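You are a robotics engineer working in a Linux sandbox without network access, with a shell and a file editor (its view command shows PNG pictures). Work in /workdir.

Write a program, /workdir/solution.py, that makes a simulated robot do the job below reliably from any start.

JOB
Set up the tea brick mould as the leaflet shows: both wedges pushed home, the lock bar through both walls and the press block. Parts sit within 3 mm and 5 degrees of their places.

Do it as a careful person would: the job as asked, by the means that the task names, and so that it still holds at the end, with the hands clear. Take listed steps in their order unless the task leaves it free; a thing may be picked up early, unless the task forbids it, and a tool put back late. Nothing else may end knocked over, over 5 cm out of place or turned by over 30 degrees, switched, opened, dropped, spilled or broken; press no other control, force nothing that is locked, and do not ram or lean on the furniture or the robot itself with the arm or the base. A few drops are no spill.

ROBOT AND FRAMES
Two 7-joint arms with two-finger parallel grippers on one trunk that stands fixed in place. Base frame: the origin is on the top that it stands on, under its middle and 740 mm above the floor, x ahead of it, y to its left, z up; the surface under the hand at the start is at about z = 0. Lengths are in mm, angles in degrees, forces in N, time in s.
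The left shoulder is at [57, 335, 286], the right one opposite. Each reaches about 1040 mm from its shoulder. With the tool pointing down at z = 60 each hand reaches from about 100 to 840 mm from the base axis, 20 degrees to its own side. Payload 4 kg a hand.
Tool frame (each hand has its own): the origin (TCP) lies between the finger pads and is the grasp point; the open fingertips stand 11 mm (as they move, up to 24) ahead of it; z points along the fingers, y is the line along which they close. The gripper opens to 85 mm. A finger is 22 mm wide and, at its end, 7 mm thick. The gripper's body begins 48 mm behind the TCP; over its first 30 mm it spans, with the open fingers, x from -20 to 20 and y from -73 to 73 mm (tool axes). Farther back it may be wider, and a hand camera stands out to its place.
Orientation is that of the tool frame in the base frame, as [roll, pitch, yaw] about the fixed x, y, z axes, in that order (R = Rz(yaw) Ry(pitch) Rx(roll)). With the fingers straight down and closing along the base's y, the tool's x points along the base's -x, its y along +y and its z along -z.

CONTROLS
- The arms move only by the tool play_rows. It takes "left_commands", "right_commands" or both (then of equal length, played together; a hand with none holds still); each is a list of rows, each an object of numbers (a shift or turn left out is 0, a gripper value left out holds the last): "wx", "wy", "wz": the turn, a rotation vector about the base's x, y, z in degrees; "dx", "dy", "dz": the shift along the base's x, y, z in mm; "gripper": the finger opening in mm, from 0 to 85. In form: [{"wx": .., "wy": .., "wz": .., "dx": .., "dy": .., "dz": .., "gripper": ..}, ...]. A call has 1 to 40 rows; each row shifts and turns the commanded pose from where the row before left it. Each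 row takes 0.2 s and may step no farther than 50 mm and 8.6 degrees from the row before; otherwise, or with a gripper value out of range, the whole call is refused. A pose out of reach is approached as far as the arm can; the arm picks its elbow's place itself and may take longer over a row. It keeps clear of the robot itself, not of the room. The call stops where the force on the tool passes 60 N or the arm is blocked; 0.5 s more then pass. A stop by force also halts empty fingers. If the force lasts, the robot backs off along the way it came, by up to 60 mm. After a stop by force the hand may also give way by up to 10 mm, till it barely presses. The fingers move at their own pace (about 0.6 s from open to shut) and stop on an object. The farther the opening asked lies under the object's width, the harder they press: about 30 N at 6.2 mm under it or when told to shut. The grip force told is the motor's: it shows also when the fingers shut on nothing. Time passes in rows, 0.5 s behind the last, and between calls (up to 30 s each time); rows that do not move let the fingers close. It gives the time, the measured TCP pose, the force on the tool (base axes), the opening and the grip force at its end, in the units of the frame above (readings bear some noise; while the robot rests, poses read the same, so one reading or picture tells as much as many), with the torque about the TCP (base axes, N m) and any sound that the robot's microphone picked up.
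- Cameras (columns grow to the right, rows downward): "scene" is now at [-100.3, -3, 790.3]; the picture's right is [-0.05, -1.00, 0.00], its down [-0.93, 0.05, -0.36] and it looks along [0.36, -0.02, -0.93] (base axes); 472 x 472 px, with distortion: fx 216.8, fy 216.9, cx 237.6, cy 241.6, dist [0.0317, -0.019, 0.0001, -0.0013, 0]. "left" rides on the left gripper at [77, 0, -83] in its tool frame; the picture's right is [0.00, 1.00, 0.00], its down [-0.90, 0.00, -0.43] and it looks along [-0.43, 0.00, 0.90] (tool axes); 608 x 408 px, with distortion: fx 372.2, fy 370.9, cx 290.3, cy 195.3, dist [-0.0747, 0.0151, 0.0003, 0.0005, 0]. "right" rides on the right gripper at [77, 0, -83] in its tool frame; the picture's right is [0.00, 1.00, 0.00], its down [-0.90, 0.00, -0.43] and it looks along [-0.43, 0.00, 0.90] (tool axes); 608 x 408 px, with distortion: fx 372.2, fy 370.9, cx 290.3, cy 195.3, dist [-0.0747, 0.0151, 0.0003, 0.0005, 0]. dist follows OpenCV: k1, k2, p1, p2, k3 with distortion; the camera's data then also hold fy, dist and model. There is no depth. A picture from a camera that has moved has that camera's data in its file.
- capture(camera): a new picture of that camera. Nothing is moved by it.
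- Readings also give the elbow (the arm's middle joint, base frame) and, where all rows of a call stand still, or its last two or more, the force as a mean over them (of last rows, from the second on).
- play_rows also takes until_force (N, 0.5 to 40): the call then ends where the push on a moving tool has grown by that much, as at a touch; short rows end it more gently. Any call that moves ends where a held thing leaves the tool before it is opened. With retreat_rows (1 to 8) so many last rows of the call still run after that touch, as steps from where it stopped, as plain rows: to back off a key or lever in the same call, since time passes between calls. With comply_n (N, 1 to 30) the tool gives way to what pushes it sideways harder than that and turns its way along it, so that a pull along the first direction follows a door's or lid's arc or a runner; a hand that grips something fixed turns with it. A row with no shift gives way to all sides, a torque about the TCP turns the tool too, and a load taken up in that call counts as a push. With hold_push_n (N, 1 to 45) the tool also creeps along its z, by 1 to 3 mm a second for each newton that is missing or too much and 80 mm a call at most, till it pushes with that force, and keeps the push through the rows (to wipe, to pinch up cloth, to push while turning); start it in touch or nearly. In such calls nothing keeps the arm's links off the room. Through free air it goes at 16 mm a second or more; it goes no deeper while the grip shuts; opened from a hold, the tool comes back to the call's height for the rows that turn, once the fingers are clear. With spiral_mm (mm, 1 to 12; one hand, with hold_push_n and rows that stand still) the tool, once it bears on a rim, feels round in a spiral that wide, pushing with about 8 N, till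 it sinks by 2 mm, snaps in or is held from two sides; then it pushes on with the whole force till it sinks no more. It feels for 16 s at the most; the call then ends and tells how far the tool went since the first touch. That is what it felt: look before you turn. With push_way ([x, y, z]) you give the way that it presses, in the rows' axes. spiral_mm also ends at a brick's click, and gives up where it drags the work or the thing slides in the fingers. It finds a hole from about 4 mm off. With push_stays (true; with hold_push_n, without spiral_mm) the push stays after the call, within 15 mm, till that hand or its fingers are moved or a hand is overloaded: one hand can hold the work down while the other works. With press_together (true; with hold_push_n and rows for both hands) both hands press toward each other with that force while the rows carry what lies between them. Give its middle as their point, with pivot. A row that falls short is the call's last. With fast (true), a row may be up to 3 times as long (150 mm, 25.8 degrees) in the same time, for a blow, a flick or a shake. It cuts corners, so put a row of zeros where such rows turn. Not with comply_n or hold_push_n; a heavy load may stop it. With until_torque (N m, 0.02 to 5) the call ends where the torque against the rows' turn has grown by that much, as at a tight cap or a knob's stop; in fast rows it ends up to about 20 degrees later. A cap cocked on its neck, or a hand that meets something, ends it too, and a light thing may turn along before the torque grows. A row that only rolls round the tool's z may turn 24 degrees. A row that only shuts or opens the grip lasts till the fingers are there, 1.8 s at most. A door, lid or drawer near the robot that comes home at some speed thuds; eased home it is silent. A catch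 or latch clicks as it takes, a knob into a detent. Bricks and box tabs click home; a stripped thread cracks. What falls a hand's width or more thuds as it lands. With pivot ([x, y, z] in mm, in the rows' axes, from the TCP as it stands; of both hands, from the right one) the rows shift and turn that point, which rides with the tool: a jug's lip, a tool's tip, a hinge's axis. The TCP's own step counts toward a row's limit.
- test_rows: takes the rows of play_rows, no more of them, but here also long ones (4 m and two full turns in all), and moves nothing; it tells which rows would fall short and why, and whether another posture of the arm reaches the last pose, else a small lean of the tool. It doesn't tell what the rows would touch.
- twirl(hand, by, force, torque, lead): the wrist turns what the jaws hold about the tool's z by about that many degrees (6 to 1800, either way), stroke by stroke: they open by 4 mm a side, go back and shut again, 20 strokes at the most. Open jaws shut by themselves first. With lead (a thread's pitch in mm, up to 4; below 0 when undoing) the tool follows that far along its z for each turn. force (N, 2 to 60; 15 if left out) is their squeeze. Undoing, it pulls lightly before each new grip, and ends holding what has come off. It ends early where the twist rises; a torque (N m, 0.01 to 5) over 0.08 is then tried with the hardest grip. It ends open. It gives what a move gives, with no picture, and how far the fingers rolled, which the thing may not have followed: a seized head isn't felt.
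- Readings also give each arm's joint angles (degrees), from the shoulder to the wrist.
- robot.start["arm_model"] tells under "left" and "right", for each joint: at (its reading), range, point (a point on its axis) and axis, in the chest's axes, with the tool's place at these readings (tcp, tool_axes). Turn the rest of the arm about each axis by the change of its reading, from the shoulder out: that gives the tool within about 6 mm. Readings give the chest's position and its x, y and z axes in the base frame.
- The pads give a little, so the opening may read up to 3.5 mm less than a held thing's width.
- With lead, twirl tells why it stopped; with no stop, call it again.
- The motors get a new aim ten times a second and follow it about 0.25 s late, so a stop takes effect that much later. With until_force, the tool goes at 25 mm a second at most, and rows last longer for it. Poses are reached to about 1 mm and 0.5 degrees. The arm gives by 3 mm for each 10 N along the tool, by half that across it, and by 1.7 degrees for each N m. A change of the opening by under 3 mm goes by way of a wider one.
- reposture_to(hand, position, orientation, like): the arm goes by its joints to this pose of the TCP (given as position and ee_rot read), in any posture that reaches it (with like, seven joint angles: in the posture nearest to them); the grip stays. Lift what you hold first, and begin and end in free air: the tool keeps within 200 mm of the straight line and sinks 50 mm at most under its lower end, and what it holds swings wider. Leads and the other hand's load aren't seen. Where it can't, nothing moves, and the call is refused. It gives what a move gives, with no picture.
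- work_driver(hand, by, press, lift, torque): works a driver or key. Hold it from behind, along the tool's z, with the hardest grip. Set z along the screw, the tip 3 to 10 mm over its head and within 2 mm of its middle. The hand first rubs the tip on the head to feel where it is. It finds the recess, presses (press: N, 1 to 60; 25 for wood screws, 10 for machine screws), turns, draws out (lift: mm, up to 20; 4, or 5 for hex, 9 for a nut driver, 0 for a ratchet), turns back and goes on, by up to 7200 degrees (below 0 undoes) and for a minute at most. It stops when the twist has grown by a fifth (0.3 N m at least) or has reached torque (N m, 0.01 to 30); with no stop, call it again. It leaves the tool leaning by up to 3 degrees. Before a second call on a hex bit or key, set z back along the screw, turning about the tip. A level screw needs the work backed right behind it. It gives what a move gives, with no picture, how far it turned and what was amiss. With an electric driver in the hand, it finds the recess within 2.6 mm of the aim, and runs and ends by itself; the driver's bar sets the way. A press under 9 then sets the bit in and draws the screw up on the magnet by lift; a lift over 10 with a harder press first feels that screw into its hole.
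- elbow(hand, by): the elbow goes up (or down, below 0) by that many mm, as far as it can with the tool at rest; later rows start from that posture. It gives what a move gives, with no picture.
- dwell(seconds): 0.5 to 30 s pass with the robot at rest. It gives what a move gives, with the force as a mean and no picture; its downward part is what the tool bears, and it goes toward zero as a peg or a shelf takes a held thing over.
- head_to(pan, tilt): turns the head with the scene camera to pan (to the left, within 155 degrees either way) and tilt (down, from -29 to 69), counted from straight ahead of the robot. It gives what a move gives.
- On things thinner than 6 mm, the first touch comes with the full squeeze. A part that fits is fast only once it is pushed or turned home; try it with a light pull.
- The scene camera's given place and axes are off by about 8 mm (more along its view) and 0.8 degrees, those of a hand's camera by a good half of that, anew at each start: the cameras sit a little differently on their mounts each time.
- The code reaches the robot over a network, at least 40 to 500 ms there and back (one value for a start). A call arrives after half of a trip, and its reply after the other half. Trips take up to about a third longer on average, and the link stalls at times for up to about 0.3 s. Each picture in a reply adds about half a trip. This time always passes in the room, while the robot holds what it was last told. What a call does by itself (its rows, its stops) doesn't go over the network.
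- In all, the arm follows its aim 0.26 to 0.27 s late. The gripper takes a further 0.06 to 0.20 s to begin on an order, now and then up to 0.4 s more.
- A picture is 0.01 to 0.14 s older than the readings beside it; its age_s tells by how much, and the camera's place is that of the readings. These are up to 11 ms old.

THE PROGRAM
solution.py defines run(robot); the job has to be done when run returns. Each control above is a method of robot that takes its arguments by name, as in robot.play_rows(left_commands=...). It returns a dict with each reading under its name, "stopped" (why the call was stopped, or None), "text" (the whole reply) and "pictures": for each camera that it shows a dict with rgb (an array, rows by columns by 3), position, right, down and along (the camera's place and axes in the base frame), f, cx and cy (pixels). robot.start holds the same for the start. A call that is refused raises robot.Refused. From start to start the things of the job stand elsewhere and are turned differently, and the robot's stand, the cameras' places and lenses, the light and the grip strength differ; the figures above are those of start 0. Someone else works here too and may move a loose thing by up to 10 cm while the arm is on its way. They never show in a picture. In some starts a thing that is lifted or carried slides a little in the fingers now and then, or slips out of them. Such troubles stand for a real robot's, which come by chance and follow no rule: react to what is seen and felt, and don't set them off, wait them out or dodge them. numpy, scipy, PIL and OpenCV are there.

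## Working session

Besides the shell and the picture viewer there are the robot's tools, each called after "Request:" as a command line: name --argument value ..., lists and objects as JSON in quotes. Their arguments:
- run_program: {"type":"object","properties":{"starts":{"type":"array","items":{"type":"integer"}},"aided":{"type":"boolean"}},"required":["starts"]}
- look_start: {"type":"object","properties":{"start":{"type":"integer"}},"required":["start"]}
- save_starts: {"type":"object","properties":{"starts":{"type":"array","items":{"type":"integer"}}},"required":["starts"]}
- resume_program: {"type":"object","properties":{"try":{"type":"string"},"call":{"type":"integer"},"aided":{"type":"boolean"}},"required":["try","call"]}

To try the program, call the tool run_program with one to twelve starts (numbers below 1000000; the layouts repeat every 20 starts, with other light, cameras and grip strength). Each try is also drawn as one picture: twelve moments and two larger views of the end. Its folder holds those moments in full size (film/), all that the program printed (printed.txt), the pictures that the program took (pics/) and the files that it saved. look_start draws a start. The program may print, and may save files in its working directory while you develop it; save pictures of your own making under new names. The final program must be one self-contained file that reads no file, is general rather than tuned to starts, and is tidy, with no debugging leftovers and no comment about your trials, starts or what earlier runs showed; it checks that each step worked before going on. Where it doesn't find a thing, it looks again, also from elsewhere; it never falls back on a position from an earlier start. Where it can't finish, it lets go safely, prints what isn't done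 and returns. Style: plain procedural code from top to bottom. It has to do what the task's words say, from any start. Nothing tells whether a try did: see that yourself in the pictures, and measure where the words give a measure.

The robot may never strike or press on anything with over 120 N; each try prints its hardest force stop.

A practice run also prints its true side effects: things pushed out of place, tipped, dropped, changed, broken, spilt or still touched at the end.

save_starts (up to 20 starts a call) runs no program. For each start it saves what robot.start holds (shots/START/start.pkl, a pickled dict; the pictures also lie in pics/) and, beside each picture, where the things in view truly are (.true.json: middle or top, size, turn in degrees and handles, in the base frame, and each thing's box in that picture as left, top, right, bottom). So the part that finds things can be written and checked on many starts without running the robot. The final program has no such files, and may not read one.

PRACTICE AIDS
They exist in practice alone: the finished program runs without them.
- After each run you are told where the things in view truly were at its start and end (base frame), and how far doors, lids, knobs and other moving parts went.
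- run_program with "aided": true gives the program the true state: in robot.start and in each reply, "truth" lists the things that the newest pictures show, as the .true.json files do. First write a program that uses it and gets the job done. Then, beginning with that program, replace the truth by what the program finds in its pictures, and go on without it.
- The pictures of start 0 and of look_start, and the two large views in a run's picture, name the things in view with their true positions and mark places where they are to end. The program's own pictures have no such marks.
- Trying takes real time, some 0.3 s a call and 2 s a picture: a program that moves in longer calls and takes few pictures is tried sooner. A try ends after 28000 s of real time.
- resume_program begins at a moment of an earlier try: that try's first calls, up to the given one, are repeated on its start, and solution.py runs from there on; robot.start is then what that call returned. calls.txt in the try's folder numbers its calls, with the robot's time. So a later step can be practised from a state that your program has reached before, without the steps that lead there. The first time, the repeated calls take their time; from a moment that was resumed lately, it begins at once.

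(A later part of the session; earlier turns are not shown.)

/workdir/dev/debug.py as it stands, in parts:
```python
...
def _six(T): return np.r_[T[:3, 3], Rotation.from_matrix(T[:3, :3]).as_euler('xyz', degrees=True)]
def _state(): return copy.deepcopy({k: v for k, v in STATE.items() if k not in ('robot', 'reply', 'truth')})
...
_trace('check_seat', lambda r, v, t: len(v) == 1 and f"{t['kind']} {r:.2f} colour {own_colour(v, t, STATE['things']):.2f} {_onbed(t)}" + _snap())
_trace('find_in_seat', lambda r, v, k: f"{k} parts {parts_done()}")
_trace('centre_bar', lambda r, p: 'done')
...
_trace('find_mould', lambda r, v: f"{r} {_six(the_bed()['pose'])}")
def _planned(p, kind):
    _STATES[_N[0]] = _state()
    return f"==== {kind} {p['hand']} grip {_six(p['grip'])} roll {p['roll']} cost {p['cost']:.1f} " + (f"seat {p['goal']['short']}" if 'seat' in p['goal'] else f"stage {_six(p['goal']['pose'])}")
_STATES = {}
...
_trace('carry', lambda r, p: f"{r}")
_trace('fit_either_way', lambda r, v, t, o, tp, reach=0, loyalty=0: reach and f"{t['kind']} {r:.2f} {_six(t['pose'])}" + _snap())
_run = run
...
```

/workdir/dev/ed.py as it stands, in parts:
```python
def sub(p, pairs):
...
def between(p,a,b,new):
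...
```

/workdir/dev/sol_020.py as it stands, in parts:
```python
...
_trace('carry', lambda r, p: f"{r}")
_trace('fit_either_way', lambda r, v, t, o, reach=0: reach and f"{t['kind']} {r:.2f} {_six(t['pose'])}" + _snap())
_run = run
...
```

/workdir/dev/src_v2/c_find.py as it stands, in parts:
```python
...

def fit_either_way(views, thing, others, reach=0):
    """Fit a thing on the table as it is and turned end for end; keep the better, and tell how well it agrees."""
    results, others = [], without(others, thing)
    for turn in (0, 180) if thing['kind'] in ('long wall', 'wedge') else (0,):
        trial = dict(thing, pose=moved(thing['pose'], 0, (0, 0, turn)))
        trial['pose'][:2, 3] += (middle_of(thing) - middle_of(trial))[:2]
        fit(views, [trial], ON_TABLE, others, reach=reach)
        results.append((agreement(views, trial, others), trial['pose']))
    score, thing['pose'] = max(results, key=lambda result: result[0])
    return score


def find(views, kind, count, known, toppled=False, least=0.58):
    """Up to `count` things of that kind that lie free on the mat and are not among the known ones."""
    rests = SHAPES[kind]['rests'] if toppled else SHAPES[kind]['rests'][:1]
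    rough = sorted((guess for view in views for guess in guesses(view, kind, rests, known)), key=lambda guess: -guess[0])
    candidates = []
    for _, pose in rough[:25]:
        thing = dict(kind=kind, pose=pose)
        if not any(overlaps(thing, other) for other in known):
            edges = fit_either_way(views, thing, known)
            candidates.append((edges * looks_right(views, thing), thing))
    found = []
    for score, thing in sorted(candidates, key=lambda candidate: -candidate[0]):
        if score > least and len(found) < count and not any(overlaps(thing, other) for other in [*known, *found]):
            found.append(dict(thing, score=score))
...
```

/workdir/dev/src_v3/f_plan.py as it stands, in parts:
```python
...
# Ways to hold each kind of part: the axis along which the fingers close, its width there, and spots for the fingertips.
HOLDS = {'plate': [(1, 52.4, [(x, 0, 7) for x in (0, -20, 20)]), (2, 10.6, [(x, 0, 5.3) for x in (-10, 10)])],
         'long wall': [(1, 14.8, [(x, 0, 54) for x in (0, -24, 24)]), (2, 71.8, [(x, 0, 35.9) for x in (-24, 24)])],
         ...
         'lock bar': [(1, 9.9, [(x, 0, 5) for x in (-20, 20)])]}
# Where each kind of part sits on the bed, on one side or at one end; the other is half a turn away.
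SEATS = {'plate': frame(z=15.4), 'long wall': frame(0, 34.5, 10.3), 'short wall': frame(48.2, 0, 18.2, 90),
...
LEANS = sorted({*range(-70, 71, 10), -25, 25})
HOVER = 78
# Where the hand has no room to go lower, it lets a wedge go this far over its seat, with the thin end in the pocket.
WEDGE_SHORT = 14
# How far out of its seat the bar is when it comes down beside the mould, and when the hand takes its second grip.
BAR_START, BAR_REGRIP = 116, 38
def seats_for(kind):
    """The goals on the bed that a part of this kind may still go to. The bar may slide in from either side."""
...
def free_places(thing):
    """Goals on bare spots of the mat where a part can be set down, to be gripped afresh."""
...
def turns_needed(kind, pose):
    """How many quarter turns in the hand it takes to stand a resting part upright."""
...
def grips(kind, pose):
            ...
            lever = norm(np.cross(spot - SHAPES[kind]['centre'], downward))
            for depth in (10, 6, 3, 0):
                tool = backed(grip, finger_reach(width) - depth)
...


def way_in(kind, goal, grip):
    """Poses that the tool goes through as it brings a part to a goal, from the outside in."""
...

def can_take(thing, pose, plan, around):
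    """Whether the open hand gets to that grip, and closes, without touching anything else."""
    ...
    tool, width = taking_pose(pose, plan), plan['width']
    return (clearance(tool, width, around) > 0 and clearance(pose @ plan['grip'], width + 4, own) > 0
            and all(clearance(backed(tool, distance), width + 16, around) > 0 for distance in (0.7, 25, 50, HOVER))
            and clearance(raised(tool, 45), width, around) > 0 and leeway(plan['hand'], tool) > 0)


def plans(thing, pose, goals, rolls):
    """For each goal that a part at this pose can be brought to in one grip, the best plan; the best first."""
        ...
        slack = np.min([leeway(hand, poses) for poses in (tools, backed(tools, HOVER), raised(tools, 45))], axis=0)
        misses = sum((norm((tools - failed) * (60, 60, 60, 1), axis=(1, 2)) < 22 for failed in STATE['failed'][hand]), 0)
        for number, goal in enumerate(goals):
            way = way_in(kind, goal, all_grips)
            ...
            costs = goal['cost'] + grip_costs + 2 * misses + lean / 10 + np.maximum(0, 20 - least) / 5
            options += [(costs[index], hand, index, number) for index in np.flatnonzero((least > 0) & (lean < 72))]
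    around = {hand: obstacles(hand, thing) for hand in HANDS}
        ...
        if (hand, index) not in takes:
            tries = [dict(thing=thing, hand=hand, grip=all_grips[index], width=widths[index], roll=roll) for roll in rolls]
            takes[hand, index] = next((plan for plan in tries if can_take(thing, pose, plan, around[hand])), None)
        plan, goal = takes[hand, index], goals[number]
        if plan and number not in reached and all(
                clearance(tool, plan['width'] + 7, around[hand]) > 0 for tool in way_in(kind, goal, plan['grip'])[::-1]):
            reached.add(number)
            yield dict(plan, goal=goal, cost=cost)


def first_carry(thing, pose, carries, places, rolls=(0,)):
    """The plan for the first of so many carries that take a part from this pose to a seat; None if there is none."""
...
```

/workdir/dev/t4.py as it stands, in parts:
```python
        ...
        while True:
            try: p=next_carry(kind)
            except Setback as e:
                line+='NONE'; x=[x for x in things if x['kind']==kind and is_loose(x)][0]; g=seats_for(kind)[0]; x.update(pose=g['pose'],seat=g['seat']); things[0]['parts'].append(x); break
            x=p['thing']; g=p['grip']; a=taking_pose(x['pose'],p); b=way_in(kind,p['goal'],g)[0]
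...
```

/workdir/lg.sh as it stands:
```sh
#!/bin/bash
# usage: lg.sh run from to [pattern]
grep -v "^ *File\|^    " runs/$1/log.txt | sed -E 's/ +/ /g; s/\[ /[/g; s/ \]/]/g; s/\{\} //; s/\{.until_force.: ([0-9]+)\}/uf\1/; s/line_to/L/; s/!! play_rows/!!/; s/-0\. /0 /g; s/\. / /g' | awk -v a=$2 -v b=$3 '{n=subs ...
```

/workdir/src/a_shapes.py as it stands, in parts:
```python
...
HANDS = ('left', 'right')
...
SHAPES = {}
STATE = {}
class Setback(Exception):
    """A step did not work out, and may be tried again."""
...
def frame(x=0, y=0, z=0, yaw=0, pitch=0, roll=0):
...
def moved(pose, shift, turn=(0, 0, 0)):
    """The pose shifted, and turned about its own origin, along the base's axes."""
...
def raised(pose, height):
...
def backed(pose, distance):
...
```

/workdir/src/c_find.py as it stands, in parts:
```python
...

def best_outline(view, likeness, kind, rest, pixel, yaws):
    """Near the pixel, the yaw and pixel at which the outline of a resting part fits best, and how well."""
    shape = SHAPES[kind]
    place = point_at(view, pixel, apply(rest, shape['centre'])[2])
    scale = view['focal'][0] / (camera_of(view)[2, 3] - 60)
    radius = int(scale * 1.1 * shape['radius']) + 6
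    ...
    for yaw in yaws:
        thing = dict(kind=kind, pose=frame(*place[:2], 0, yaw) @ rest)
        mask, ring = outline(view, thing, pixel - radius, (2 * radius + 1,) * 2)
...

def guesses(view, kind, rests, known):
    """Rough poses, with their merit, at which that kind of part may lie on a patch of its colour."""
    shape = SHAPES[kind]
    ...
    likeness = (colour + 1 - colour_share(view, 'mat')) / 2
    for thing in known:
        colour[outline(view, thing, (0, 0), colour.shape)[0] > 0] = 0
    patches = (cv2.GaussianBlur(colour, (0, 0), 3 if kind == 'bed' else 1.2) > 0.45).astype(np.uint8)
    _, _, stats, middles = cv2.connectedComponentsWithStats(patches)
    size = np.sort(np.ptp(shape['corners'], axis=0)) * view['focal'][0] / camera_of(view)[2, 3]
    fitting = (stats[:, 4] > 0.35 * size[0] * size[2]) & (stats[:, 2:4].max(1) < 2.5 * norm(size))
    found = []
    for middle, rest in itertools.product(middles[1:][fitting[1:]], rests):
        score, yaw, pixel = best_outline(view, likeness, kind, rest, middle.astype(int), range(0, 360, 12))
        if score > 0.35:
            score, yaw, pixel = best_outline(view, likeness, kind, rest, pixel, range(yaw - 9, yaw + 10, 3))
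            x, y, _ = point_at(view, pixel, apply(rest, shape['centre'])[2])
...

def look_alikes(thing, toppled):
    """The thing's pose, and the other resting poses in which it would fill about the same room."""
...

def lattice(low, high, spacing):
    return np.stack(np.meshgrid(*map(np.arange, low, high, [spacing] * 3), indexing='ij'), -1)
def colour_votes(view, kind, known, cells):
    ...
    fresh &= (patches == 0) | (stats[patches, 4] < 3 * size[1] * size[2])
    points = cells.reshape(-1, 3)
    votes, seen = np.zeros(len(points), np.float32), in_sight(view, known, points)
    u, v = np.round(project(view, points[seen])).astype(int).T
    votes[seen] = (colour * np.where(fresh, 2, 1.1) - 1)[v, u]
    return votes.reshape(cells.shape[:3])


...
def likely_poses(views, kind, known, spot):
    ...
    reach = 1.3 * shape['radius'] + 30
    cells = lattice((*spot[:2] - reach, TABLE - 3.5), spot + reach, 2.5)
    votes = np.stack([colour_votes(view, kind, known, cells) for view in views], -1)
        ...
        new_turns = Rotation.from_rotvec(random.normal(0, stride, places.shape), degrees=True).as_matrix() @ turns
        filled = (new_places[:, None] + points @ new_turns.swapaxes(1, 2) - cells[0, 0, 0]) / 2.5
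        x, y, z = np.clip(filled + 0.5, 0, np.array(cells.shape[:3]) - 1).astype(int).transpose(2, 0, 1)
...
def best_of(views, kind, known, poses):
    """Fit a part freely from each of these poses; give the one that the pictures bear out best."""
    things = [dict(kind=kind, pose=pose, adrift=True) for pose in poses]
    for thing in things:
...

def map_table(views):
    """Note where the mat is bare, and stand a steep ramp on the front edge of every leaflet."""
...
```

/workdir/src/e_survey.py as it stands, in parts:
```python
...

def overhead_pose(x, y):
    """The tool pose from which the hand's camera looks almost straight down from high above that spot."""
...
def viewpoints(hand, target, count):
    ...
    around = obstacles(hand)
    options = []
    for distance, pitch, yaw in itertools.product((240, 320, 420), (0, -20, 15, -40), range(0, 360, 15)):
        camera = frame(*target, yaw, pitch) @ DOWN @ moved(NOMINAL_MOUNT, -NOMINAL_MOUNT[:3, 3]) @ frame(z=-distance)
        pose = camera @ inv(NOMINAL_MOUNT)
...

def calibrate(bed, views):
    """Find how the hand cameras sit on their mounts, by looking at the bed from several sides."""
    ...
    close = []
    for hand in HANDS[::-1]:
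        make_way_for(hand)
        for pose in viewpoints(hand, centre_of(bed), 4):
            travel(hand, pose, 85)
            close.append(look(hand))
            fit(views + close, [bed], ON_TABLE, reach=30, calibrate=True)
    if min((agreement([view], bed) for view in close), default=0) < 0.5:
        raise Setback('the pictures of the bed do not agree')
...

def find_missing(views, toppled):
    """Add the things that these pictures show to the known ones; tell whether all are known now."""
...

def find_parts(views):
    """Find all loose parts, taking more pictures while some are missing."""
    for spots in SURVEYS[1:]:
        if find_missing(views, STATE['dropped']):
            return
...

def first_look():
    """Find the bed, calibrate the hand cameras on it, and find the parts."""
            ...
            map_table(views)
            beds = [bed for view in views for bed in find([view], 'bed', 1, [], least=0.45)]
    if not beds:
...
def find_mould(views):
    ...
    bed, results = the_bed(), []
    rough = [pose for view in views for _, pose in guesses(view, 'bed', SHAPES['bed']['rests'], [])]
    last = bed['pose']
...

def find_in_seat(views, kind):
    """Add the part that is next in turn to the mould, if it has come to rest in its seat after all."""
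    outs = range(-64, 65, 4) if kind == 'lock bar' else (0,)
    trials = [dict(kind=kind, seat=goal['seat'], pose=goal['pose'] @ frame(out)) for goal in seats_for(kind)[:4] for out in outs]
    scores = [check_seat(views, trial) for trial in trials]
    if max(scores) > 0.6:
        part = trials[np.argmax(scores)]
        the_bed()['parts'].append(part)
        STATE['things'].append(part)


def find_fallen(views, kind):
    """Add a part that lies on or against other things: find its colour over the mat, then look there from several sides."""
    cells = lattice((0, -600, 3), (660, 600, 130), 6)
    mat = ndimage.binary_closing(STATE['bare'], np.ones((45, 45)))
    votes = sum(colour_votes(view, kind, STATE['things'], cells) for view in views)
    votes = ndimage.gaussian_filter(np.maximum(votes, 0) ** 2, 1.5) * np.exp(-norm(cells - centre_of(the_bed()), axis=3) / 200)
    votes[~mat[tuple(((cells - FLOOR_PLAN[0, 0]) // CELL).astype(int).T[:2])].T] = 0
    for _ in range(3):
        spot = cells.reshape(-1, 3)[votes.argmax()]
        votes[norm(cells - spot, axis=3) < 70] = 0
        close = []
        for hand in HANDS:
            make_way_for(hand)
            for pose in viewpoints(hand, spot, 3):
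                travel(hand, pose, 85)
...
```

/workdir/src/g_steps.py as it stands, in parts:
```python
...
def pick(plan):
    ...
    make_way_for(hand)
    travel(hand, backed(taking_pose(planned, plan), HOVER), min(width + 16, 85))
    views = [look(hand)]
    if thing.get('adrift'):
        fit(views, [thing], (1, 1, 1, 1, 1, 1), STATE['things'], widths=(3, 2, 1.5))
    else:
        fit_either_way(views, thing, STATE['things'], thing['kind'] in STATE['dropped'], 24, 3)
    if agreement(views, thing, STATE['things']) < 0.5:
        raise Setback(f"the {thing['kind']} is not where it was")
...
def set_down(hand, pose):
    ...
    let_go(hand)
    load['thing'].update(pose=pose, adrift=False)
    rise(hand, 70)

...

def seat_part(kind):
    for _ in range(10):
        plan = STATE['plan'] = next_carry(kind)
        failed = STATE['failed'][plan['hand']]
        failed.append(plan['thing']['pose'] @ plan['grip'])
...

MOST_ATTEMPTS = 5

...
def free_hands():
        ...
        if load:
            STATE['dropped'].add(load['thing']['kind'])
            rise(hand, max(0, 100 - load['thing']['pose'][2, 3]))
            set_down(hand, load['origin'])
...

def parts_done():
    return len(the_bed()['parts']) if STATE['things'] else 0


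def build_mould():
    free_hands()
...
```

```bash
cd /workdir && echo == 45; W=170 ./lg.sh 023_start45 66 156 "next_carry|find_|look_again|fit_either|carry|touch|check_seat" | uniq -f2 | head -12; grep -A9 "look_again" runs/023_start45/log.txt | grep "long wall" | head -3; echo == 58; W=170 ./lg.sh 023_start58 105 135 | grep -v check_mould | head -24; echo == 51; W=170 ./lg.sh 023_start51 480 490;  echo == 53; W=170 ./lg.sh 023_start53 106 112
```

```text
== 45
[79 237s] find_mould True [313.8 -121.9 -0.2 0 0 90.9]
[79 237s] look_again 
[79 237s] next_carry ==== long wall left grip [0 0 68.7 180 0 180.] roll 0 cost -1.0 seat 0
[84 279s] fit_either_way long wall 0.88 [452.5 67.6 -0.2 0 0 -94.9]
[94 302s] !! touch [0.3, 0.2, 0.3] []
[96 305s] !! touch [0.6, -0.6, 1.6] []
[97 306s] !! touch [0.0, -1.0, 0.3] []
[100 309s] !! touch [-0.5, -0.2, 0.4] []
[101 312s] !! touch [-0.5, 0.8, 0.7] []
[104 314s] !! touch [0.2, -0.7, -0.3] []
[105 317s] !! touch [1.6, 0.5, 0.5] []
[108 319s] !! touch [0.6, -0.6, -0.5] []
      long wall [452.8  68.   -0.2  -0.    0.  -94.8] 0.76
      long wall [498.8  36.5   7.2  90.    0.   90.2] 0.69
      long wall [452.5  68.   -0.2   0.    0.  -94.8] 0.77
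== 58
[105 422s] find_anyhow plate spot [276 96 45] [260 104.2 38.1 -0.1 0 -173.2] 0.81 truth [([260.0, 104.0, 44.0], -173.0, 0)] middle [260 104.1 43.4]
[105 422s] look_again 
[105 422s] next_carry ==== plate left grip [0 0 17.8 180 0 180.] roll 0 cost -0.8 seat 0
[106 439s] L () err [-0.6 -0.3 1.5 0 0 0.] F [-0.8, -0.4, 0.0] op 85.4
[107 448s] travel right [300 -760 380 180 0 -60.] dq 1
[108 451s] set_fingers 68.4 -> 68.4 grip 0.0 F [-1.0, -1.0, 0.6]
[110 459s] L () err [-0.6 -0.3 0.1 0 -0.1 -0.2] F [-1.1, 1.0, -0.1] op 68.4
[110 459s] travel left [260 104.1 133.8 -179.9 0 6.8] dq 1
[112 462s] L (5,) uf6 err [0.3 -0.3 -0.3 0.1 0 -0.2] F [-0.1, -0.5, 0.8] op 68.4
[113 465s] L (5,) uf6 err [0.9 -0.2 0.8 0.1 0 -0.2] F [-0.1, -0.2, -0.2] op 68.4
[114 467s] L (5,) uf6 err [-0.2 -0.7 -0.1 0.1 0.1 -0.2] F [-0.5, 0.4, -0.5] op 68.4
[115 468s] set_fingers 0.0 -> 52.8 grip 21.2 F [0.4, 0.3, -0.4]
[116 472s] L (5,) uf12 err [0.9 0.5 -1.4 -0.1 0 0.] F [0.1, -0.1, -3.3] op 52.8
[116 472s] pick True
[117 482s] travel left [273.1 47.8 98 180 0 -172.9] dq 1
[118 482s] check_load 0.87 in_hand [0.3 0 17.5 -179.9 -0.6 179.9]
[119 484s] L (4,) uf5 err [0.2 -0.3 0 -0.2 -0.3 -0.4] F [-0.2, -0.4, -2.7] op 52.8
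[120 488s] L (4,) uf5 err [-0.6 0.8 -1.5 -0.1 -0.3 0.1] F [0.2, -0.1, -3.8] op 52.8
[121 488s] check_load 0.81 in_hand [0.4 0 17.4 -179.9 -0.5 179.9]
[122 490s] L (1,) uf4 err [-0.6 -0.2 0.3 -0.1 0 -0.1] F [-0.1, 0.0, -2.9] op 52.8
[123 490s] !! touch [-0.3, 0.4, -3.4] []
[123 492s] L (1,) uf4 err [-0.6 0 6.3 -0.1 0 0.] F [-0.3, 0.4, -3.4] op 52.8
[124 493s] L (5,) uf12 err [1.1 0.5 -0.6 0 0 -0.1] F [-0.2, 0.6, -3.9] op 52.8
[125 493s] check_load 0.80 in_hand [0.5 0 17.4 -179.9 -0.5 179.9]
== 51
[480 1923s] L (5,) uf6 err [-0.6 0.6 0.2 0.1 0.2 0.2] F [1.0, -0.2, 0.1] op 27.9
[481 1926s] L (5,) uf6 err [0.6 -1.1 0.6 0.1 -0.2 0.1] F [0.3, -0.4, -0.2] op 27.9
[482 1928s] L (5,) uf6 err [0.4 0.2 0.1 0.1 -0.2 0.1] F [0.0, -0.1, 0.8] op 27.9
[483 1929s] set_fingers 0.0 -> 12.0 grip 24.5 F [-0.7, -0.6, 0.2]
[484 1932s] L (5,) uf12 err [0 0.4 -0.1 0 0 0.] F [0.0, -0.8, 0.0] op 12.0
[484 1932s] pick True
[485 1936s] L () err [-0.6 -0.3 0.4 0 0 0.] F [0.1, 0.1, -0.3] op 12.0
[486 1938s] L () err [-0.8 -0.3 0.6 0 0 0.] F [-0.1, -0.2, -0.5] op 12.0
[487 1938s] !! REFUSED reposture_to {'hand': 'right', 'position': [420.9925243856334, 294.0260288374302, 150.0], 'orientation': [180.0, -70.0820012025571, 29.999999999999
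[489 1944s] !! reposture_to stopped (right hand): the held thing left the tool; the commanded pose is now the measured one [0.5, -0.5, -0.1] ['heard: thud', 'stopped (rig
[489 1950s] travel SETBACK the short wall slipped out of the fingers
[489 1950s] carry SETBACK the short wall slipped out of the fingers
[490 1951s] set_fingers 7.2 -> 8.0 grip 0.0 F [-0.5, 0.3, 0.1]
== 53
[107 444s] L () err [-0.1 1.1 -0.5 -0.3 -0.1 0.] F [-0.2, -0.7, 0.2] op 68.3
[107 444s] travel left [319.2 -7.1 120.5 169.6 -10 -92.1] dq 3
[109 445s] L (5,) uf6 err [-0.2 -0.6 -0.2 0 0 -0.2] F [-0.1, -0.3, -0.1] op 68.3
[110 449s] L (5,) uf6 err [-0.1 0.1 0.2 0 0 0.2] F [0.7, -0.2, -0.5] op 68.3
[111 450s] L (5,) uf6 err [-0.1 0.5 0.1 0 0 0.2] F [-0.6, 0.0, 0.0] op 68.3
[112 452s] set_fingers 0.0 -> 25.2 grip 25.7 F [13.8, 2.1, 13.3]
[112 452s] pick SETBACK the fingers did not close on the plate
```

```bash
cd /workdir && O=0 K=0.75 C=3 python dev/show.py 023_start45 77 341 && cp /tmp/a.png /tmp/b1.png && O=0 K=0.75 C=3 python dev/show.py 023_start58 103 117 121 && cp /tmp/a.png /tmp/b2.png && O=0 K=0.75 C=3 python dev/show.py 023_start51 366 482 488 && cp /tmp/a.png /tmp/b3.png && python -c "
import cv2,numpy as np
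cv2.imwrite('/tmp/a.png',np.vstack([cv2.imread(f'/tmp/b{i}.png') for i in (1,2,3)]))"
```

```text
(no output)
```

View /tmp/a.png

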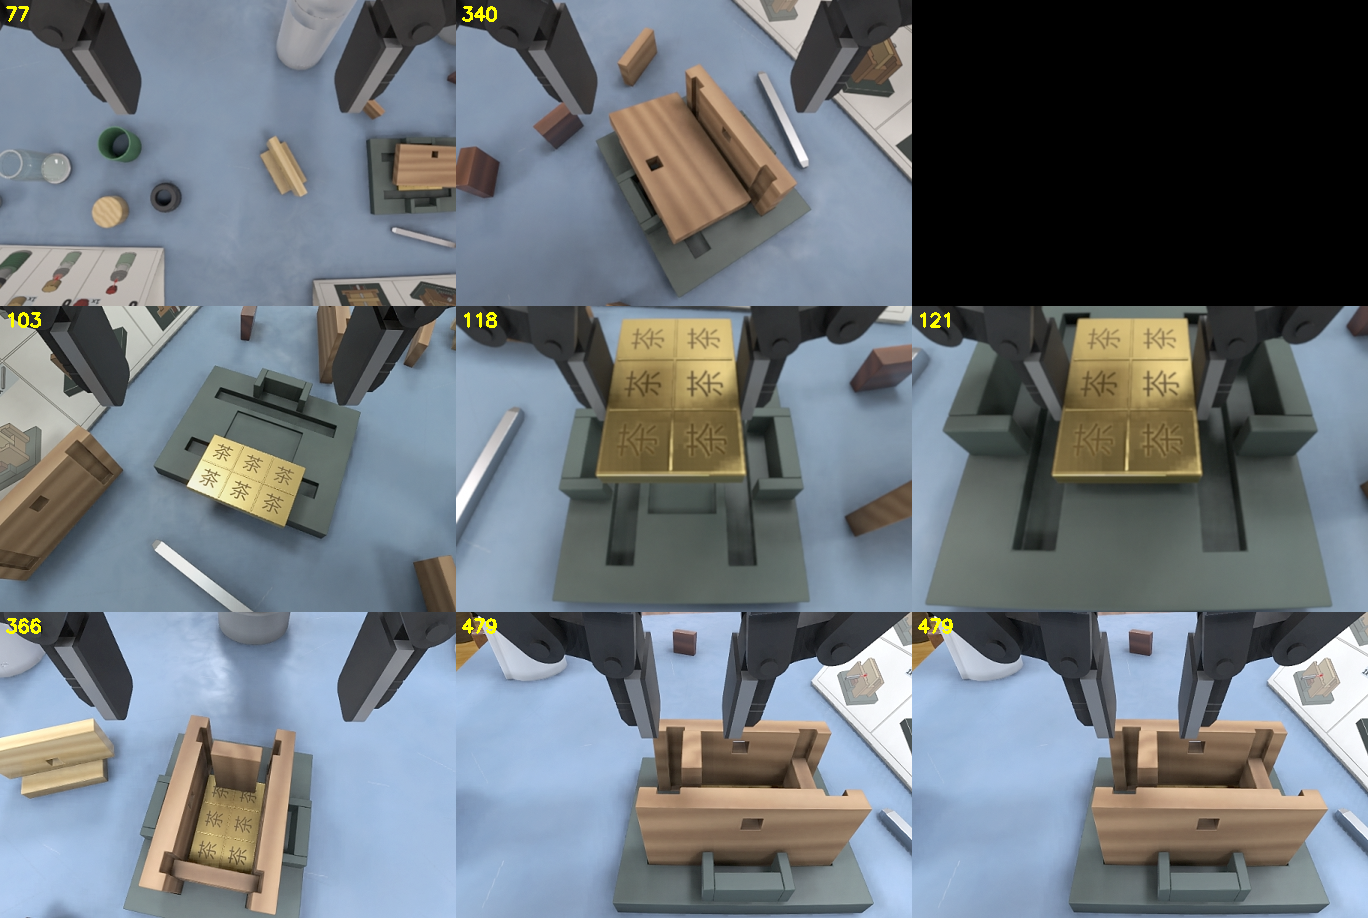

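```bash
cd /workdir && W=260 ./lg.sh 023_start51 486 520 "REFUSED|reposture|travel|fit_either|set_fingers 0|L \(\)" | cut -c1-330; grep -A8 "look_again" runs/023_start51/log.txt | grep "short wall" | tail -2; grep "REFUSED" runs/023_start51/log.txt | cut -c150-500; echo; W=170 ./lg.sh 023_start54 129 300 "fit_either" | head -14
```

```text
[486 1938s] L () err [-0.8 -0.3 0.6 0 0 0.] F [-0.1, -0.2, -0.5] op 12.0
[487 1938s] !! REFUSED reposture_to {'hand': 'right', 'position': [420.9925243856334, 294.0260288374302, 150.0], 'orientation': [180.0, -70.0820012025571, 29.99999999999998], 'like': [77.16108150243144, 54.19936105934315, 0.0, 97.39591342891327, -59.8619050384
[489 1944s] !! reposture_to stopped (right hand): the held thing left the tool; the commanded pose is now the measured one [0.5, -0.5, -0.1] ['heard: thud', 'stopped (right hand): the held thing left the tool; the commanded pose is now the measured one']
[489 1950s] travel SETBACK the short wall slipped out of the fingers
[492 1960s] L () err [0 -0.2 0 0 0 0.] F [0.3, -0.7, 0.2] op 8.0
[493 1962s] L () err [0 0.2 0.5 0 0 0.] F [0.2, 0.4, -0.3] op 8.0
[496 1974s] L () err [-0.2 0.1 -0.1 -0.1 0.2 -0.1] F [-0.2, 0.8, -0.5] op 8.0
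[496 1974s] travel right [300 -760 380 180 0 -60.] dq 5
[497 1977s] travel left [286.1 450 415.7 180 -20 0.] dq 3
[499 1983s] travel left [286.1 150 415.7 180 -20 0.] dq 0
[501 1990s] travel left [300 760 380 180 0 60.] dq 1
[503 1995s] travel right [286.1 -450 415.7 180 -20 0.] dq 1
[505 2002s] travel right [286.1 -150 415.7 180 -20 0.] dq 1
[507 2017s] travel right [300 -760 380 180 0 -60.] dq 0
[510 2024s] L () err [0.2 0.1 0.6 -0.1 0 -0.1] F [0.6, -1.0, -0.1] op 79.3
[510 2024s] travel left [404.2 398.2 96.4 -180 20 65.9] dq 1
[511 2024s] fit_either_way short wall 0.87 [382.6 348.5 5.7 90 0 155.9]
[515 2033s] set_fingers 0.0 -> 62.9 grip 24.6 F [-0.8, -0.1, 0.6]
[517 2038s] L () err [-0.6 -0.1 0.4 0 0 0.] F [-0.5, -0.8, -0.9] op 62.9
[518 2038s] !! REFUSED reposture_to {'hand': 'left', 'position': [448.52581531085264, 319.76714529434537, 120.0], 'orientation': [-180.0, -69.90003599320596, -120.00000000000001], 'like': [-24.333358593552788, 64.83739007660824, 0.0, 74.47207207213506, -34.304
[519 2038s] !! reposture_to stopped (left hand): the held thing left the tool; the commanded pose is now the measured one [-0.1, 1.1, 0.0] ['stopped (left hand): the held thing left the tool; the commanded pose is now the measured one']
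[519 2044s] travel SETBACK the short wall slipped out of the fingers
      short wall [381.7 348.    5.7  90.   -0.  155.9] 0.88
[506 2002s] next_carry ==== short wall left grip [  0.   17.4  28.3 180.  -70.  -90. ] roll 0 cost 10.6 stage [440.  305.   -0.2   0.    0.  -30. ]
2025571, 29.99999999999998], 'like': [77.16108150243144, 54.19936105934315, 0.0, 97.39591342891327, -59.86190503842511, -52.860495764713434, 25.948665412734897]} it found no way there; nothing moved
3599320596, -120.00000000000001], 'like': [-24.333358593552788, 64.83739007660824, 0.0, 74.47207207213506, -34.304524292990266, 103.70016869807807, 156.96599607780058]} it found no way there; nothing moved

[135 452s] fit_either_way long wall 0.70 [349.5 -318.9 -0.2 0 0 97.9]
[139 460s] fit_either_way long wall 0.92 [349.9 -319.5 71.6 180 0 97.7]
[143 468s] fit_either_way long wall 0.69 [350 -318.7 -0.2 0 0 97.8]
[147 476s] fit_either_way long wall 0.92 [349.8 -319.5 71.6 180 0 97.7]
[151 486s] fit_either_way long wall 0.64 [349.6 -318.4 -0.2 0 0 97.9]
[155 493s] fit_either_way long wall 0.92 [349.8 -319.6 71.6 -180 0 -82.3]
[158 501s] fit_either_way long wall 0.87 [350.1 -319.7 71.6 180 0 -82.4]
[180 564s] fit_either_way long wall 0.76 [396.4 299.1 64.7 -106.3 90 -73.4]
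[182 566s] fit_either_way long wall 0.77 [402 299.1 64.7 89.8 90 125.3]
[184 568s] fit_either_way long wall 0.75 [399.2 293.1 64.7 114.3 90 152.2]
[229 754s] fit_either_way long wall 0.74 [396.6 298.8 64.7 99.9 90 132.9]
[230 754s] fit_either_way long wall 0.89 [456.7 338 64.7 -89.6 -90 122.6]
[238 775s] fit_either_way long wall 0.87 [394.4 302.2 64.7 87.6 90 117.4]
[245 792s] fit_either_way long wall 0.79 [396.1 299 64.7 88.2 90 120.9]
```

```bash
cd /workdir && export OMP_NUM_THREADS=1 OPENBLAS_NUM_THREADS=1 && python - <<'E'
exec(open('/workdir/dev/ed.py').read())
C='/workdir/src/c_find.py'
sub(C,[
("def best_outline(view, likeness, kind, rest, pixel, yaws):","def best_outline(view, likeness, kind, pixel, yaws):"),
('''outline of a resting part fits best, and how well."""
    shape = SHAPES[kind]
    place = point_at(view, pixel, apply(rest, shape['centre'])[2])''','''outline of an upright part fits best, and how well."""
    shape = SHAPES[kind]
    place = point_at(view, pixel, shape['centre'][2])'''),
("pose=frame(*place[:2], 0, yaw) @ rest)","pose=frame(*place[:2], 0, yaw) @ shape['rests'][0])"),
("def guesses(view, kind, rests, known):","def guesses(view, kind, known):"),
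("at which that kind of part may lie on a patch","at which that kind of part may stand on a patch"),
("for middle, rest in itertools.product(middles[1:][fitting[1:]], rests):","for middle in middles[1:][fitting[1:]]:"),
("kind, rest, middle.astype(int)","kind, middle.astype(int)"),
("kind, rest, pixel, range(yaw - 9","kind, pixel, range(yaw - 9"),
("point_at(view, pixel, apply(rest, shape['centre'])[2])\n            found.append((score, frame(x, y, 0, yaw) @ rest))","point_at(view, pixel, shape['centre'][2])\n            found.append((score, frame(x, y, 0, yaw) @ shape['rests'][0]))"),
])
between(C,'def look_alikes(','def lattice(','''def fit_either_way(views, thing, others, reach=0):
    """Fit a thing that stands on the table, also turned by half a turn if its two sides differ; tell how well it agrees."""
    results, others = [], without(others, thing)
    for yaw in (0, 180) if thing['kind'] in ('long wall', 'wedge') else (0,):
        trial = dict(thing, pose=thing['pose'] @ frame(yaw=yaw))
        fit(views, [trial], ON_TABLE, others, reach=reach)
        results.append((evidence(views, trial, others), trial['pose']))
    thing['pose'] = max(results, key=lambda result: result[0])[1]
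    return agreement(views, thing, others)


def find(views, kind, known, least=0.58):
    """A thing of that kind that stands free on the mat and is not among the known ones; None if there is none."""
    rough = sorted((guess for view in views for guess in guesses(view, kind, known)), key=lambda guess: -guess[0])
    found = []
    for _, pose in rough[:20]:
        thing = dict(kind=kind, pose=pose)
        if not any(overlaps(thing, other) for other in known):
            thing['score'] = fit_either_way(views, thing, known) * looks_right(views, thing)
            found.append(thing)
    found = [thing for thing in found if thing['score'] > least and not any(overlaps(thing, other) for other in known)]
    return max(found, key=lambda thing: thing['score'], default=None)


''')
# move map_table before the section on fallen parts
s=open(C).read(); i=s.index('def map_table('); mt=s[i:]; s=s[:i]
j=s.index('def lattice(')
s=s[:j]+mt+'# ---------------------------------------------------------------- finding a part that has fallen\n\n'+s[j:]
open(C,'w').write(s)
sub(C,[("""    points = cells.reshape(-1, 3)
    votes, seen = np.zeros(len(points), np.float32), in_sight(view, known, points)
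    u, v = np.round(project(view, points[seen])).astype(int).T
    votes[seen] = (colour * np.where(fresh, 2, 1.1) - 1)[v, u]
    return votes.reshape(cells.shape[:3])
""","""    by_pixel = colour * np.where(fresh, 2, 1.1) - 1
    votes = np.zeros(cells.shape[:3], np.float32)
    for layer, points in zip(votes, cells.reshape(len(cells), -1, 3)):
        seen = in_sight(view, known, points)
        u, v = np.round(project(view, points[seen])).astype(int).T
        layer.flat[seen] = by_pixel[v, u]
    return votes
"""),
("""    for thing in known:
        near = norm(cells - centre_of(thing), axis=3) < SHAPES[thing['kind']]['radius']
        near[near] = inside(thing['kind'], apply(inv(thing['pose']), cells[near]), 1)
        votes[near] = -2
""","""    for thing in known:
        for layer, points in zip(votes, apply(inv(thing['pose']), cells)):
            layer[inside(thing['kind'], points.reshape(-1, 3), 1).reshape(layer.shape[:2])] = -2
"""),
("spot + reach, 2.5)","spot + reach, 3)"),("cells[0, 0, 0]) / 2.5","cells[0, 0, 0]) / 3"),("TABLE - 3.5)","TABLE - 2)"),
("dict(kind=kind, pose=pose, adrift=True)","dict(kind=kind, pose=pose, handled=True)"),
])
S='/workdir/src/e_survey.py'
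sub(S,[("def calibrate(bed, views):",'''def look_around(spot, count):
    """Close pictures of a spot from several sides, by each hand in turn."""
    for hand in HANDS[::-1]:
        make_way_for(hand)
        for pose in viewpoints(hand, spot, count):
            travel(hand, pose, 85)
            yield look(hand)


def calibrate(bed, views):'''),
("""    for hand in HANDS[::-1]:
        make_way_for(hand)
        for pose in viewpoints(hand, centre_of(bed), 4):
            travel(hand, pose, 85)
            close.append(look(hand))
            fit(views + close, [bed], ON_TABLE, reach=30, calibrate=True)
""","""    for view in look_around(centre_of(bed), 4):
        close.append(view)
        fit(views + close, [bed], ON_TABLE, reach=30, calibrate=True)
"""),
("guesses(view, 'bed', SHAPES['bed']['rests'], [])","guesses(view, 'bed', [])"),
("beds = [bed for view in views for bed in find([view], 'bed', 1, [], least=0.45)]","beds = [bed for view in views if (bed := find([view], 'bed', [], least=0.45))]"),
("""    find_parts(views)
    fit(views + close, STATE['things'], ON_TABLE, widths=(3, 2, 1.5), calibrate=True)
    map_table(views)
""","""    find_parts(views)
    fit(views + close, STATE['things'], ON_TABLE, widths=(3, 2, 1.5), calibrate=True)
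"""),
])
between(S,'def find_missing(','def first_look','''def missing_parts():
    known = [thing['kind'] for thing in STATE['things']]
    return [kind for kind, count in WANTED.items() for _ in range(count - known.count(kind))]


def find_fallen(views, kind):
    """A part that lies anyhow, or None: find its colour over the mat, then look there from several sides."""
    cells = lattice((0, -600, 3), (660, 600, 130), 6)
    mat = ndimage.binary_closing(STATE['bare'], np.ones((45, 45)))
    votes = sum(colour_votes(view, kind, STATE['things'], cells) for view in views)
    votes = ndimage.gaussian_filter(np.maximum(votes, 0) ** 2, 1.5) * np.exp(-norm(cells - centre_of(the_bed()), axis=3) / 300)
    votes[~mat[tuple(((cells - FLOOR_PLAN[0, 0]) // CELL).astype(int).T[:2])].T] = 0
    for _ in range(4):
        spot = cells.reshape(-1, 3)[votes.argmax()]
        votes[norm(cells - spot, axis=3) < 60] = 0
        close = list(look_around(spot, 3))
        if close and (thing := find_anyhow(close, kind, STATE['things'], spot)):
            return thing
    return None


def find_parts(views):
    """Find the loose parts: first those that stand as they did, with more pictures while any is missing, then the others."""
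    for spots in (*SURVEYS[1:], None):
        for kind in missing_parts():
            if kind not in STATE['dropped'] and (thing := find(views, kind, STATE['things'])):
                STATE['things'].append(thing)
        if spots and missing_parts():
            views += survey(spots)
    map_table(views)
    for kind in missing_parts():
        if thing := find_in_seat(views, kind) or find_fallen(views, kind):
            STATE['things'].append(thing)


''')
between(S,'def find_in_seat(',None,'''def find_in_seat(views, kind):
    """The part that is next in turn, now added to the mould, if it has come to rest in its seat after all; else None."""
    if (kind,) != ORDER[parts_done():][:1]:
        return None
    outs = range(-64, 65, 4) if kind == 'lock bar' else (0,)
    trials = [dict(kind=kind, seat=goal['seat'], pose=goal['pose'] @ frame(out)) for goal in seats_for(kind)[:4] for out in outs]
    scores = [check_seat(views, trial) for trial in trials]
    if max(scores) < 0.6:
        return None
    the_bed()['parts'].append(trials[np.argmax(scores)])
    return the_bed()['parts'][-1]


def look_again():
    """After a setback nothing is taken for granted: find the mould and all loose parts afresh."""
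    views = survey(SURVEYS[0])
    for spots in SURVEYS[1:]:
        if find_mould(views):
            break
        views += survey(spots)
    STATE['things'] = [the_bed(), *the_bed()['parts']]
    find_parts(views)


''')
sub(S,[("def overhead_pose(","def parts_done():\n    return len(the_bed()['parts']) if STATE['things'] else 0\n\n\ndef overhead_pose(")])
G='/workdir/src/g_steps.py'
sub(G,[("def parts_done():\n    return len(the_bed()['parts']) if STATE['things'] else 0\n\n\n",""),
("""    if thing.get('adrift'):
        fit(views, [thing], (1, 1, 1, 1, 1, 1), STATE['things'], widths=(3, 2, 1.5))
    else:
        fit_either_way(views, thing, STATE['things'], thing['kind'] in STATE['dropped'], 24, 3)
""","""    if thing.get('handled'):
        fit(views, [thing], (1.5, 1.5, 0.2, 0.2, 0.2, 1.5), STATE['things'])
    else:
        fit_either_way(views, thing, STATE['things'], 24)
"""),
("HOVER), min(width + 16, 85))","HOVER), plan['opening'])"),
("    load['thing'].update(pose=pose, adrift=False)\n","    load['thing'].update(pose=pose, handled=True)\n    STATE['dropped'].add(load['thing']['kind'])\n"),
("            STATE['dropped'].add(load['thing']['kind'])\n            rise(hand, max(","            rise(hand, max("),
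("""def seat_part(kind):
    for _ in range(10):
        plan = STATE['plan'] = next_carry(kind)
""",'''def push_clear(thing):
    """Push a part that leaves the fingers no room out into the open."""
    for hand, tool, shift in itertools.islice(pushes(thing), 1):
        STATE['failed'][hand].append(tool)
        STATE['dropped'].add(thing['kind'])
        make_way_for(hand)
        travel(hand, backed(tool, HOVER), 7)
        set_fingers(hand, 0)
        come_down(hand, tool, thing['kind'])
        line_to(hand, moved(tool, shift), 3, until_force=7)
        line_to(hand, moved(tool_of(hand), -4 * unit(shift)), 3, until_force=7)


def seat_part(kind):
    for _ in range(10):
        choices = loose_parts(kind)
        plan = next_carry(choices)
        if not plan:
            push_clear(choices[0])
            raise Setback(f'the {kind} lay where no grip brings it to its seat')
        STATE['plan'] = plan
'''),
("MOST_ATTEMPTS = 5","MOST_ATTEMPTS = 7"),
])
P='/workdir/src/f_plan.py'
between(P,"HOLDS = {","# Where each kind of part sits","""HOLDS = {'plate': [(1, 52.4, [(x, 0, 7) for x in (0, -20, 20)]), (2, 10.6, [(x, 0, 5.3) for x in (-25, 0, 25)])],
         'long wall': [(1, 14.8, [(x, 0, 54) for x in (0, -24, 24)] + [(x, 0, 18) for x in (-24, 24)]),
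                       (2, 71.8, [(x, 0, 35.9) for x in (-45, -24, 0, 24, 45)])],
         'short wall': [(1, 11.9, [(x, 0, 25) for x in (0, -8, 8)] + [(x, 0, 18) for x in (-21, 21)]),
                        (0, 62.6, [(0, 0, 22)]), (2, 35.8, [(x, 0, 17.9) for x in (-18, 0, 18)])],
         'wedge': [(0, 39.8, [(0, y, 30) for y in (4, 6, 8, 11, 14)] + [(0, -1, 24), (0, -2, 10)]), (1, 15.8, [(0, 0, 28)]),
                   (2, 37.8, [(0, -2.5, 18.9)])],
         'press block': [(1, 13.7, [(x, 0, 48) for x in (0, -20, 20)]), (1, 52.4, [(x, 0, 6.7) for x in (0, -25, 25)]),
                         (2, 61.8, [(x, 0, 30.9) for x in (-20, 20)])],
         'lock bar': [(axis, 9.9, [(x, 0, 5) for x in (-20, 20)]) for axis in (1, 2)]}
""")
sub(P,[("HOVER = 78\n","HOVER = 78\n# How the open hand may come at a part: its roll about the fingertips, and by how much it is wider than the part.\nROOMY, TIGHT = [(0, 16)], [(0, 16), (5, 16), (-5, 16), (0, 9), (10, 16), (-10, 16)]\n"),
("for depth in (10, 6, 3, 0):","for depth in (10, 6, 3, 0, -3, -6)[:6 if turns_needed(kind, pose) else 4]:"),
("""    return (clearance(tool, width, around) > 0 and clearance(pose @ plan['grip'], width + 4, own) > 0
            and all(clearance(backed(tool, distance), width + 16, around) > 0 for distance in (0.7, 25, 50, HOVER))
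            and clearance(raised(tool, 45), width, around) > 0 and leeway(plan['hand'], tool) > 0)
""","""    pads = [apply(inv(pose) @ tool, pad_points(width) + (0, side * (width / 2 - 4), 0)) for side in (1, -1)]
    return (clearance(tool, width, around) > 0 and clearance(pose @ plan['grip'], width + 4, own) > 0
            and all(clearance(backed(tool, distance), plan['opening'], around) > 0 for distance in (0.7, 25, 50, HOVER))
            and clearance(raised(tool, 45), width, around) > 0 and leeway(plan['hand'], tool) > 0
            and all(inside(thing['kind'], pad).sum() > 35 for pad in pads))
"""),
("def plans(thing, pose, goals, rolls):","def plans(thing, pose, goals, approaches):"),
("(lean < 72))]","(lean < most_lean))]"),
("    options = []\n    for hand in HANDS:\n        tools","    options, most_lean = [], 55 if approaches is ROOMY else 72\n    for hand in HANDS:\n        tools"),
("        misses = sum((norm((tools - failed) * (60, 60, 60, 1), axis=(1, 2)) < 22 for failed in STATE['failed'][hand]), 0)\n","        misses = failures(hand, tools)\n"),
("def can_take(",'''def failures(hand, tools):
    """How often the hand has had no success at about this tool pose, or at each of many."""
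    return sum(norm((tools - failed) * (60, 60, 60, 1), axis=(-2, -1)) < 22 for failed in STATE['failed'][hand])


def can_take('''),
("""            tries = [dict(thing=thing, hand=hand, grip=all_grips[index], width=widths[index], roll=roll) for roll in rolls]
""","""            tries = [dict(thing=thing, hand=hand, grip=all_grips[index], width=widths[index], roll=roll,
                          opening=min(widths[index] + spare, 85)) for roll, spare in approaches]
"""),
("""        if plan and number not in reached and all(
                clearance(tool, plan['width'] + 7, around[hand]) > 0 for tool in way_in(kind, goal, plan['grip'])[::-1]):
""","""        if plan and number not in reached and all(clearance(tool, plan['width'] + spare, around[hand]) > 0
                                                  for spare in (7, 0) for tool in way_in(kind, goal, plan['grip'])[::-1]):
"""),
])
between(P,"def first_carry(",None,'''def first_carry(thing, pose, carries, places, approaches):
    """The plan for the first of so many carries that take a part from this pose to a seat; None if there is none."""
    kind = thing['kind']
    if turns_needed(kind, pose) >= carries:
        return None
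    if carries == 1:
        return next(plans(thing, pose, seats_for(kind), approaches), None)
    goals = [goal for goal in places if max(turns_needed(kind, goal['pose']), goal['dead_end']) < carries - 1]
    for plan in plans(thing, pose, goals, approaches):
        if first_carry(thing, plan['goal']['pose'], carries - 1, places, approaches):
            return plan
        plan['goal']['dead_end'] = carries - 1
    return None


def loose_parts(kind):
    """The parts of this kind that may be taken next, the nearest to the mould first; only that one if it lies on the mould."""
    def distance(thing):
        return norm((centre_of(thing) - centre_of(the_bed()))[:2])

    parts = sorted((thing for thing in STATE['things'] if thing['kind'] == kind and is_loose(thing)), key=distance)
    if not parts:
        raise Setback(f'no loose {kind} is to be seen')
    return parts[:1] if distance(parts[0]) < 110 else parts


def next_carry(choices):
    """The best plan for any of these parts: straight to its seat if it can be, else by way of the table. None if there is none."""
    for carries, approaches in ((1, ROOMY), (1, TIGHT), (2, ROOMY), (3, ROOMY), (2, TIGHT), (3, TIGHT), (4, TIGHT)):
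        found = [plan for thing in choices if (plan := first_carry(thing, thing['pose'], carries, free_places(thing), approaches))]
        if found:
            return min(found, key=lambda plan: plan['cost'])
    return None


def pushes(thing):
    """Ways to push a part into the open with the shut fingertips, the best first: the hand, the tool pose and the shift."""
    own, others = apply(thing['pose'], SHAPES[thing['kind']]['surface']), without(STATE['things'], thing)
    around = {hand: obstacles(hand, thing) for hand in HANDS}
    tree, options = KDTree(around['left'][:, :3]), []
    for angle in range(0, 360, 10):
        heading = frame(*centre_of(thing)[:2], 0, angle)
        for length in range(5, 85, 5):
            shift = length * heading[:3, 0]
            if any(overlaps(dict(thing, pose=moved(thing['pose'], shift)), other) for other in others):
                break
            if length % 20 == 0 and abs(heading[1, 3] + shift[1]) < 400:
                options.append((length / 12 - np.minimum(tree.query(own + shift)[0], 50).mean(), heading, shift))
    for _, heading, shift in sorted(options, key=lambda option: option[0]):
        local = apply(inv(heading), own)
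        lane = local[abs(local[:, 1]) < 16]
        for height, lean, yaw, hand in itertools.product(np.arange(lane[:, 2].min() + 2, lane[:, 2].max() - 3, 4),
                                                         (20, 0, 40), (0, 180), HANDS):
            tip = heading @ frame(lane[:, 0].min() - 16, 0, height + 11 * np.sin(np.radians(lean)), pitch=-lean)
            tool = backed(tip @ frame(yaw=yaw) @ DOWN, finger_reach(0))
            way = [backed(tool, distance) for distance in (0, 25, 50, HOVER)]
            way += [moved(tool, share * shift) for share in (0.25, 0.5, 0.75, 1)]
            if (not failures(hand, tool) and leeway(hand, np.array(way)).min() > 0
                    and all(clearance(pose, 0, around[hand]) > 0 for pose in way)):
                yield hand, tool, shift + 5 * heading[:3, 0]


''')
D='/workdir/dev/debug.py'
sub(D,[("lambda r, v, t, o, tp, reach=0, loyalty=0: reach","lambda r, v, t, o, reach=0: reach"),
("def _planned(p, kind):\n    _STATES[_N[0]] = _state()\n","def _planned(p, choices):\n    _STATES[_N[0]] = _state(); kind = choices[0]['kind']\n    if not p: return '==== NO PLAN ' + kind + str(_six(choices[0]['pose']))\n"),
("roll {p['roll']} cost","roll {p['roll']} op {p['opening']:.0f} cost"),
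("f\"{k} parts {parts_done()}\")","r and f\"{k} parts {parts_done()}\")\n_trace('push_clear', lambda r, t: 'done')")])
sub('/workdir/dev/t4.py',[("""            try: p=next_carry(kind)
            except Setback as e:
""","""            p=next_carry(loose_parts(kind))
            if not p:
""")])
E
python build.py debug stress; python dev/t4.py 0 1 2 3 4 5 6 7 8 9 > /tmp/q1.txt 2>&1 & python dev/t4.py 10 11 12 13 14 15 16 17 18 19 > /tmp/q2.txt 2>&1; wait; cat /tmp/q1.txt /tmp/q2.txt | sed -E 's/h[0-9]+\/[0-9]+//g'
```

```text
1753 lines
0 36  pl:r0t0 lo:r-1t0 lo:r-1t0 sh:l-1t0 sh:r1t10R-5 we:r1t0 we:l3t40>r1t0 pr:l-0t0 lo:r2t0
1 12  pl:r0t0 lo:l-1t0 lo:l-1t0 sh:l-1t0 sh:r3t10 we:l1t0 we:r1t0 pr:l-1t0 lo:l2t0
2 15  pl:r0t0 lo:r-1t0 lo:l-1t0 sh:l-1t0 sh:r4t25 we:l1t0 we:l11t10 pr:l-1t0 lo:l2t0
3 18  pl:l0t0>r3t20 lo:r1t25 lo:l5t30 sh:l3t20 sh:l4t20 we:l2t10 we:l12t25 pr:r1t20 lo:l3t10
4 29  pl:r0t0 lo:l-1t0 lo:l-1t0 sh:r-1t0 sh:l0t10>l-1t0 we:l1t0 we:l1t0 pr:l-1t0 lo:r2t0
5 13  pl:r0t0 lo:r-1t0 lo:l-1t0 sh:l-1t0 sh:l-1t0 we:l1t0 we:l1t0 pr:r1t10 lo:l2t0
6 23  pl:r0t0 lo:l-1t0 lo:l-1t0 sh:r-1t0 sh:r1t10 we:r1t0 we:l5t50>r3t0 pr:l-1t0 lo:l2t0
7 18  pl:r0t0 lo:l-1t0 lo:r-1t0 sh:l-1t0 sh:r-1t0 we:l1t0 we:r1t0 pr:l4t25 lo:r2t0
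8 17  pl:r0t0 lo:l-1t0 lo:l-1t0 sh:l-1t0 sh:r-1t0 we:l1t0 we:l2t30>l1t0 pr:l-1t0 lo:l2t0
9 12  pl:r0t0 lo:l-1t0 lo:l-1t0 sh:r-1t0 sh:r-1t0 we:l1t0 we:l2t0 pr:l-1t0 lo:l2t0
10 11  pl:r2t10 lo:r-1t0 lo:l1t10 sh:r-1t0 sh:l2t10 we:l1t0 we:r1t0 pr:l-0t10 lo:l2t0
11 10  pl:r0t0 lo:l-1t0 lo:l-1t0 sh:l-1t0 sh:r-1t0 we:l1t0 we:l2t10 pr:l-1t0 lo:l2t0
12 15  pl:r0t0 lo:l-1t0 lo:l-1t0 sh:r-1t0 sh:r1t10 we:l1t0 we:l4t0 pr:l-1t0 lo:l2t0
13 11  pl:r0t0 lo:l-1t0 lo:l-1t0 sh:l-1t0 sh:l-1t0 we:l1t0 we:r1t0 pr:l-1t0 lo:l2t0
14 11  pl:l0t0 lo:r-1t0 lo:l-1t0 sh:l-1t0 sh:l-1t0 we:r1t0 we:r2t0 pr:l-0t10 lo:r2t0
15 11  pl:r1t0 lo:l-1t0 lo:l-1t0 sh:r-1t0 sh:r-1t0 we:r1t0 we:r3t20 pr:l-1t0 lo:l2t0R-10
16 10  pl:r0t0 lo:r-1t0 lo:l-1t0 sh:l-1t0 sh:l-1t0 we:l1t0 we:r3t20 pr:l-0t10 lo:l2t0
17 18  pl:r0t0 lo:l-1t0 lo:l-1t0 sh:l-1t0 sh:l4t10 we:r1t0 we:l3t40>l1t0 pr:l-1t0 lo:l2t0
18 10  pl:r0t0 lo:l-1t0 lo:l-1t0 sh:l-1t0 sh:r1t10 we:l1t0 we:l2t10 pr:l7t40 lo:r2t0
19 15  pl:r4t20 lo:l-1t0 lo:l-1t0 sh:l-0t0 sh:l1t10 we:r1t0 we:r2t0 pr:l-1t0 lo:l2t0
```

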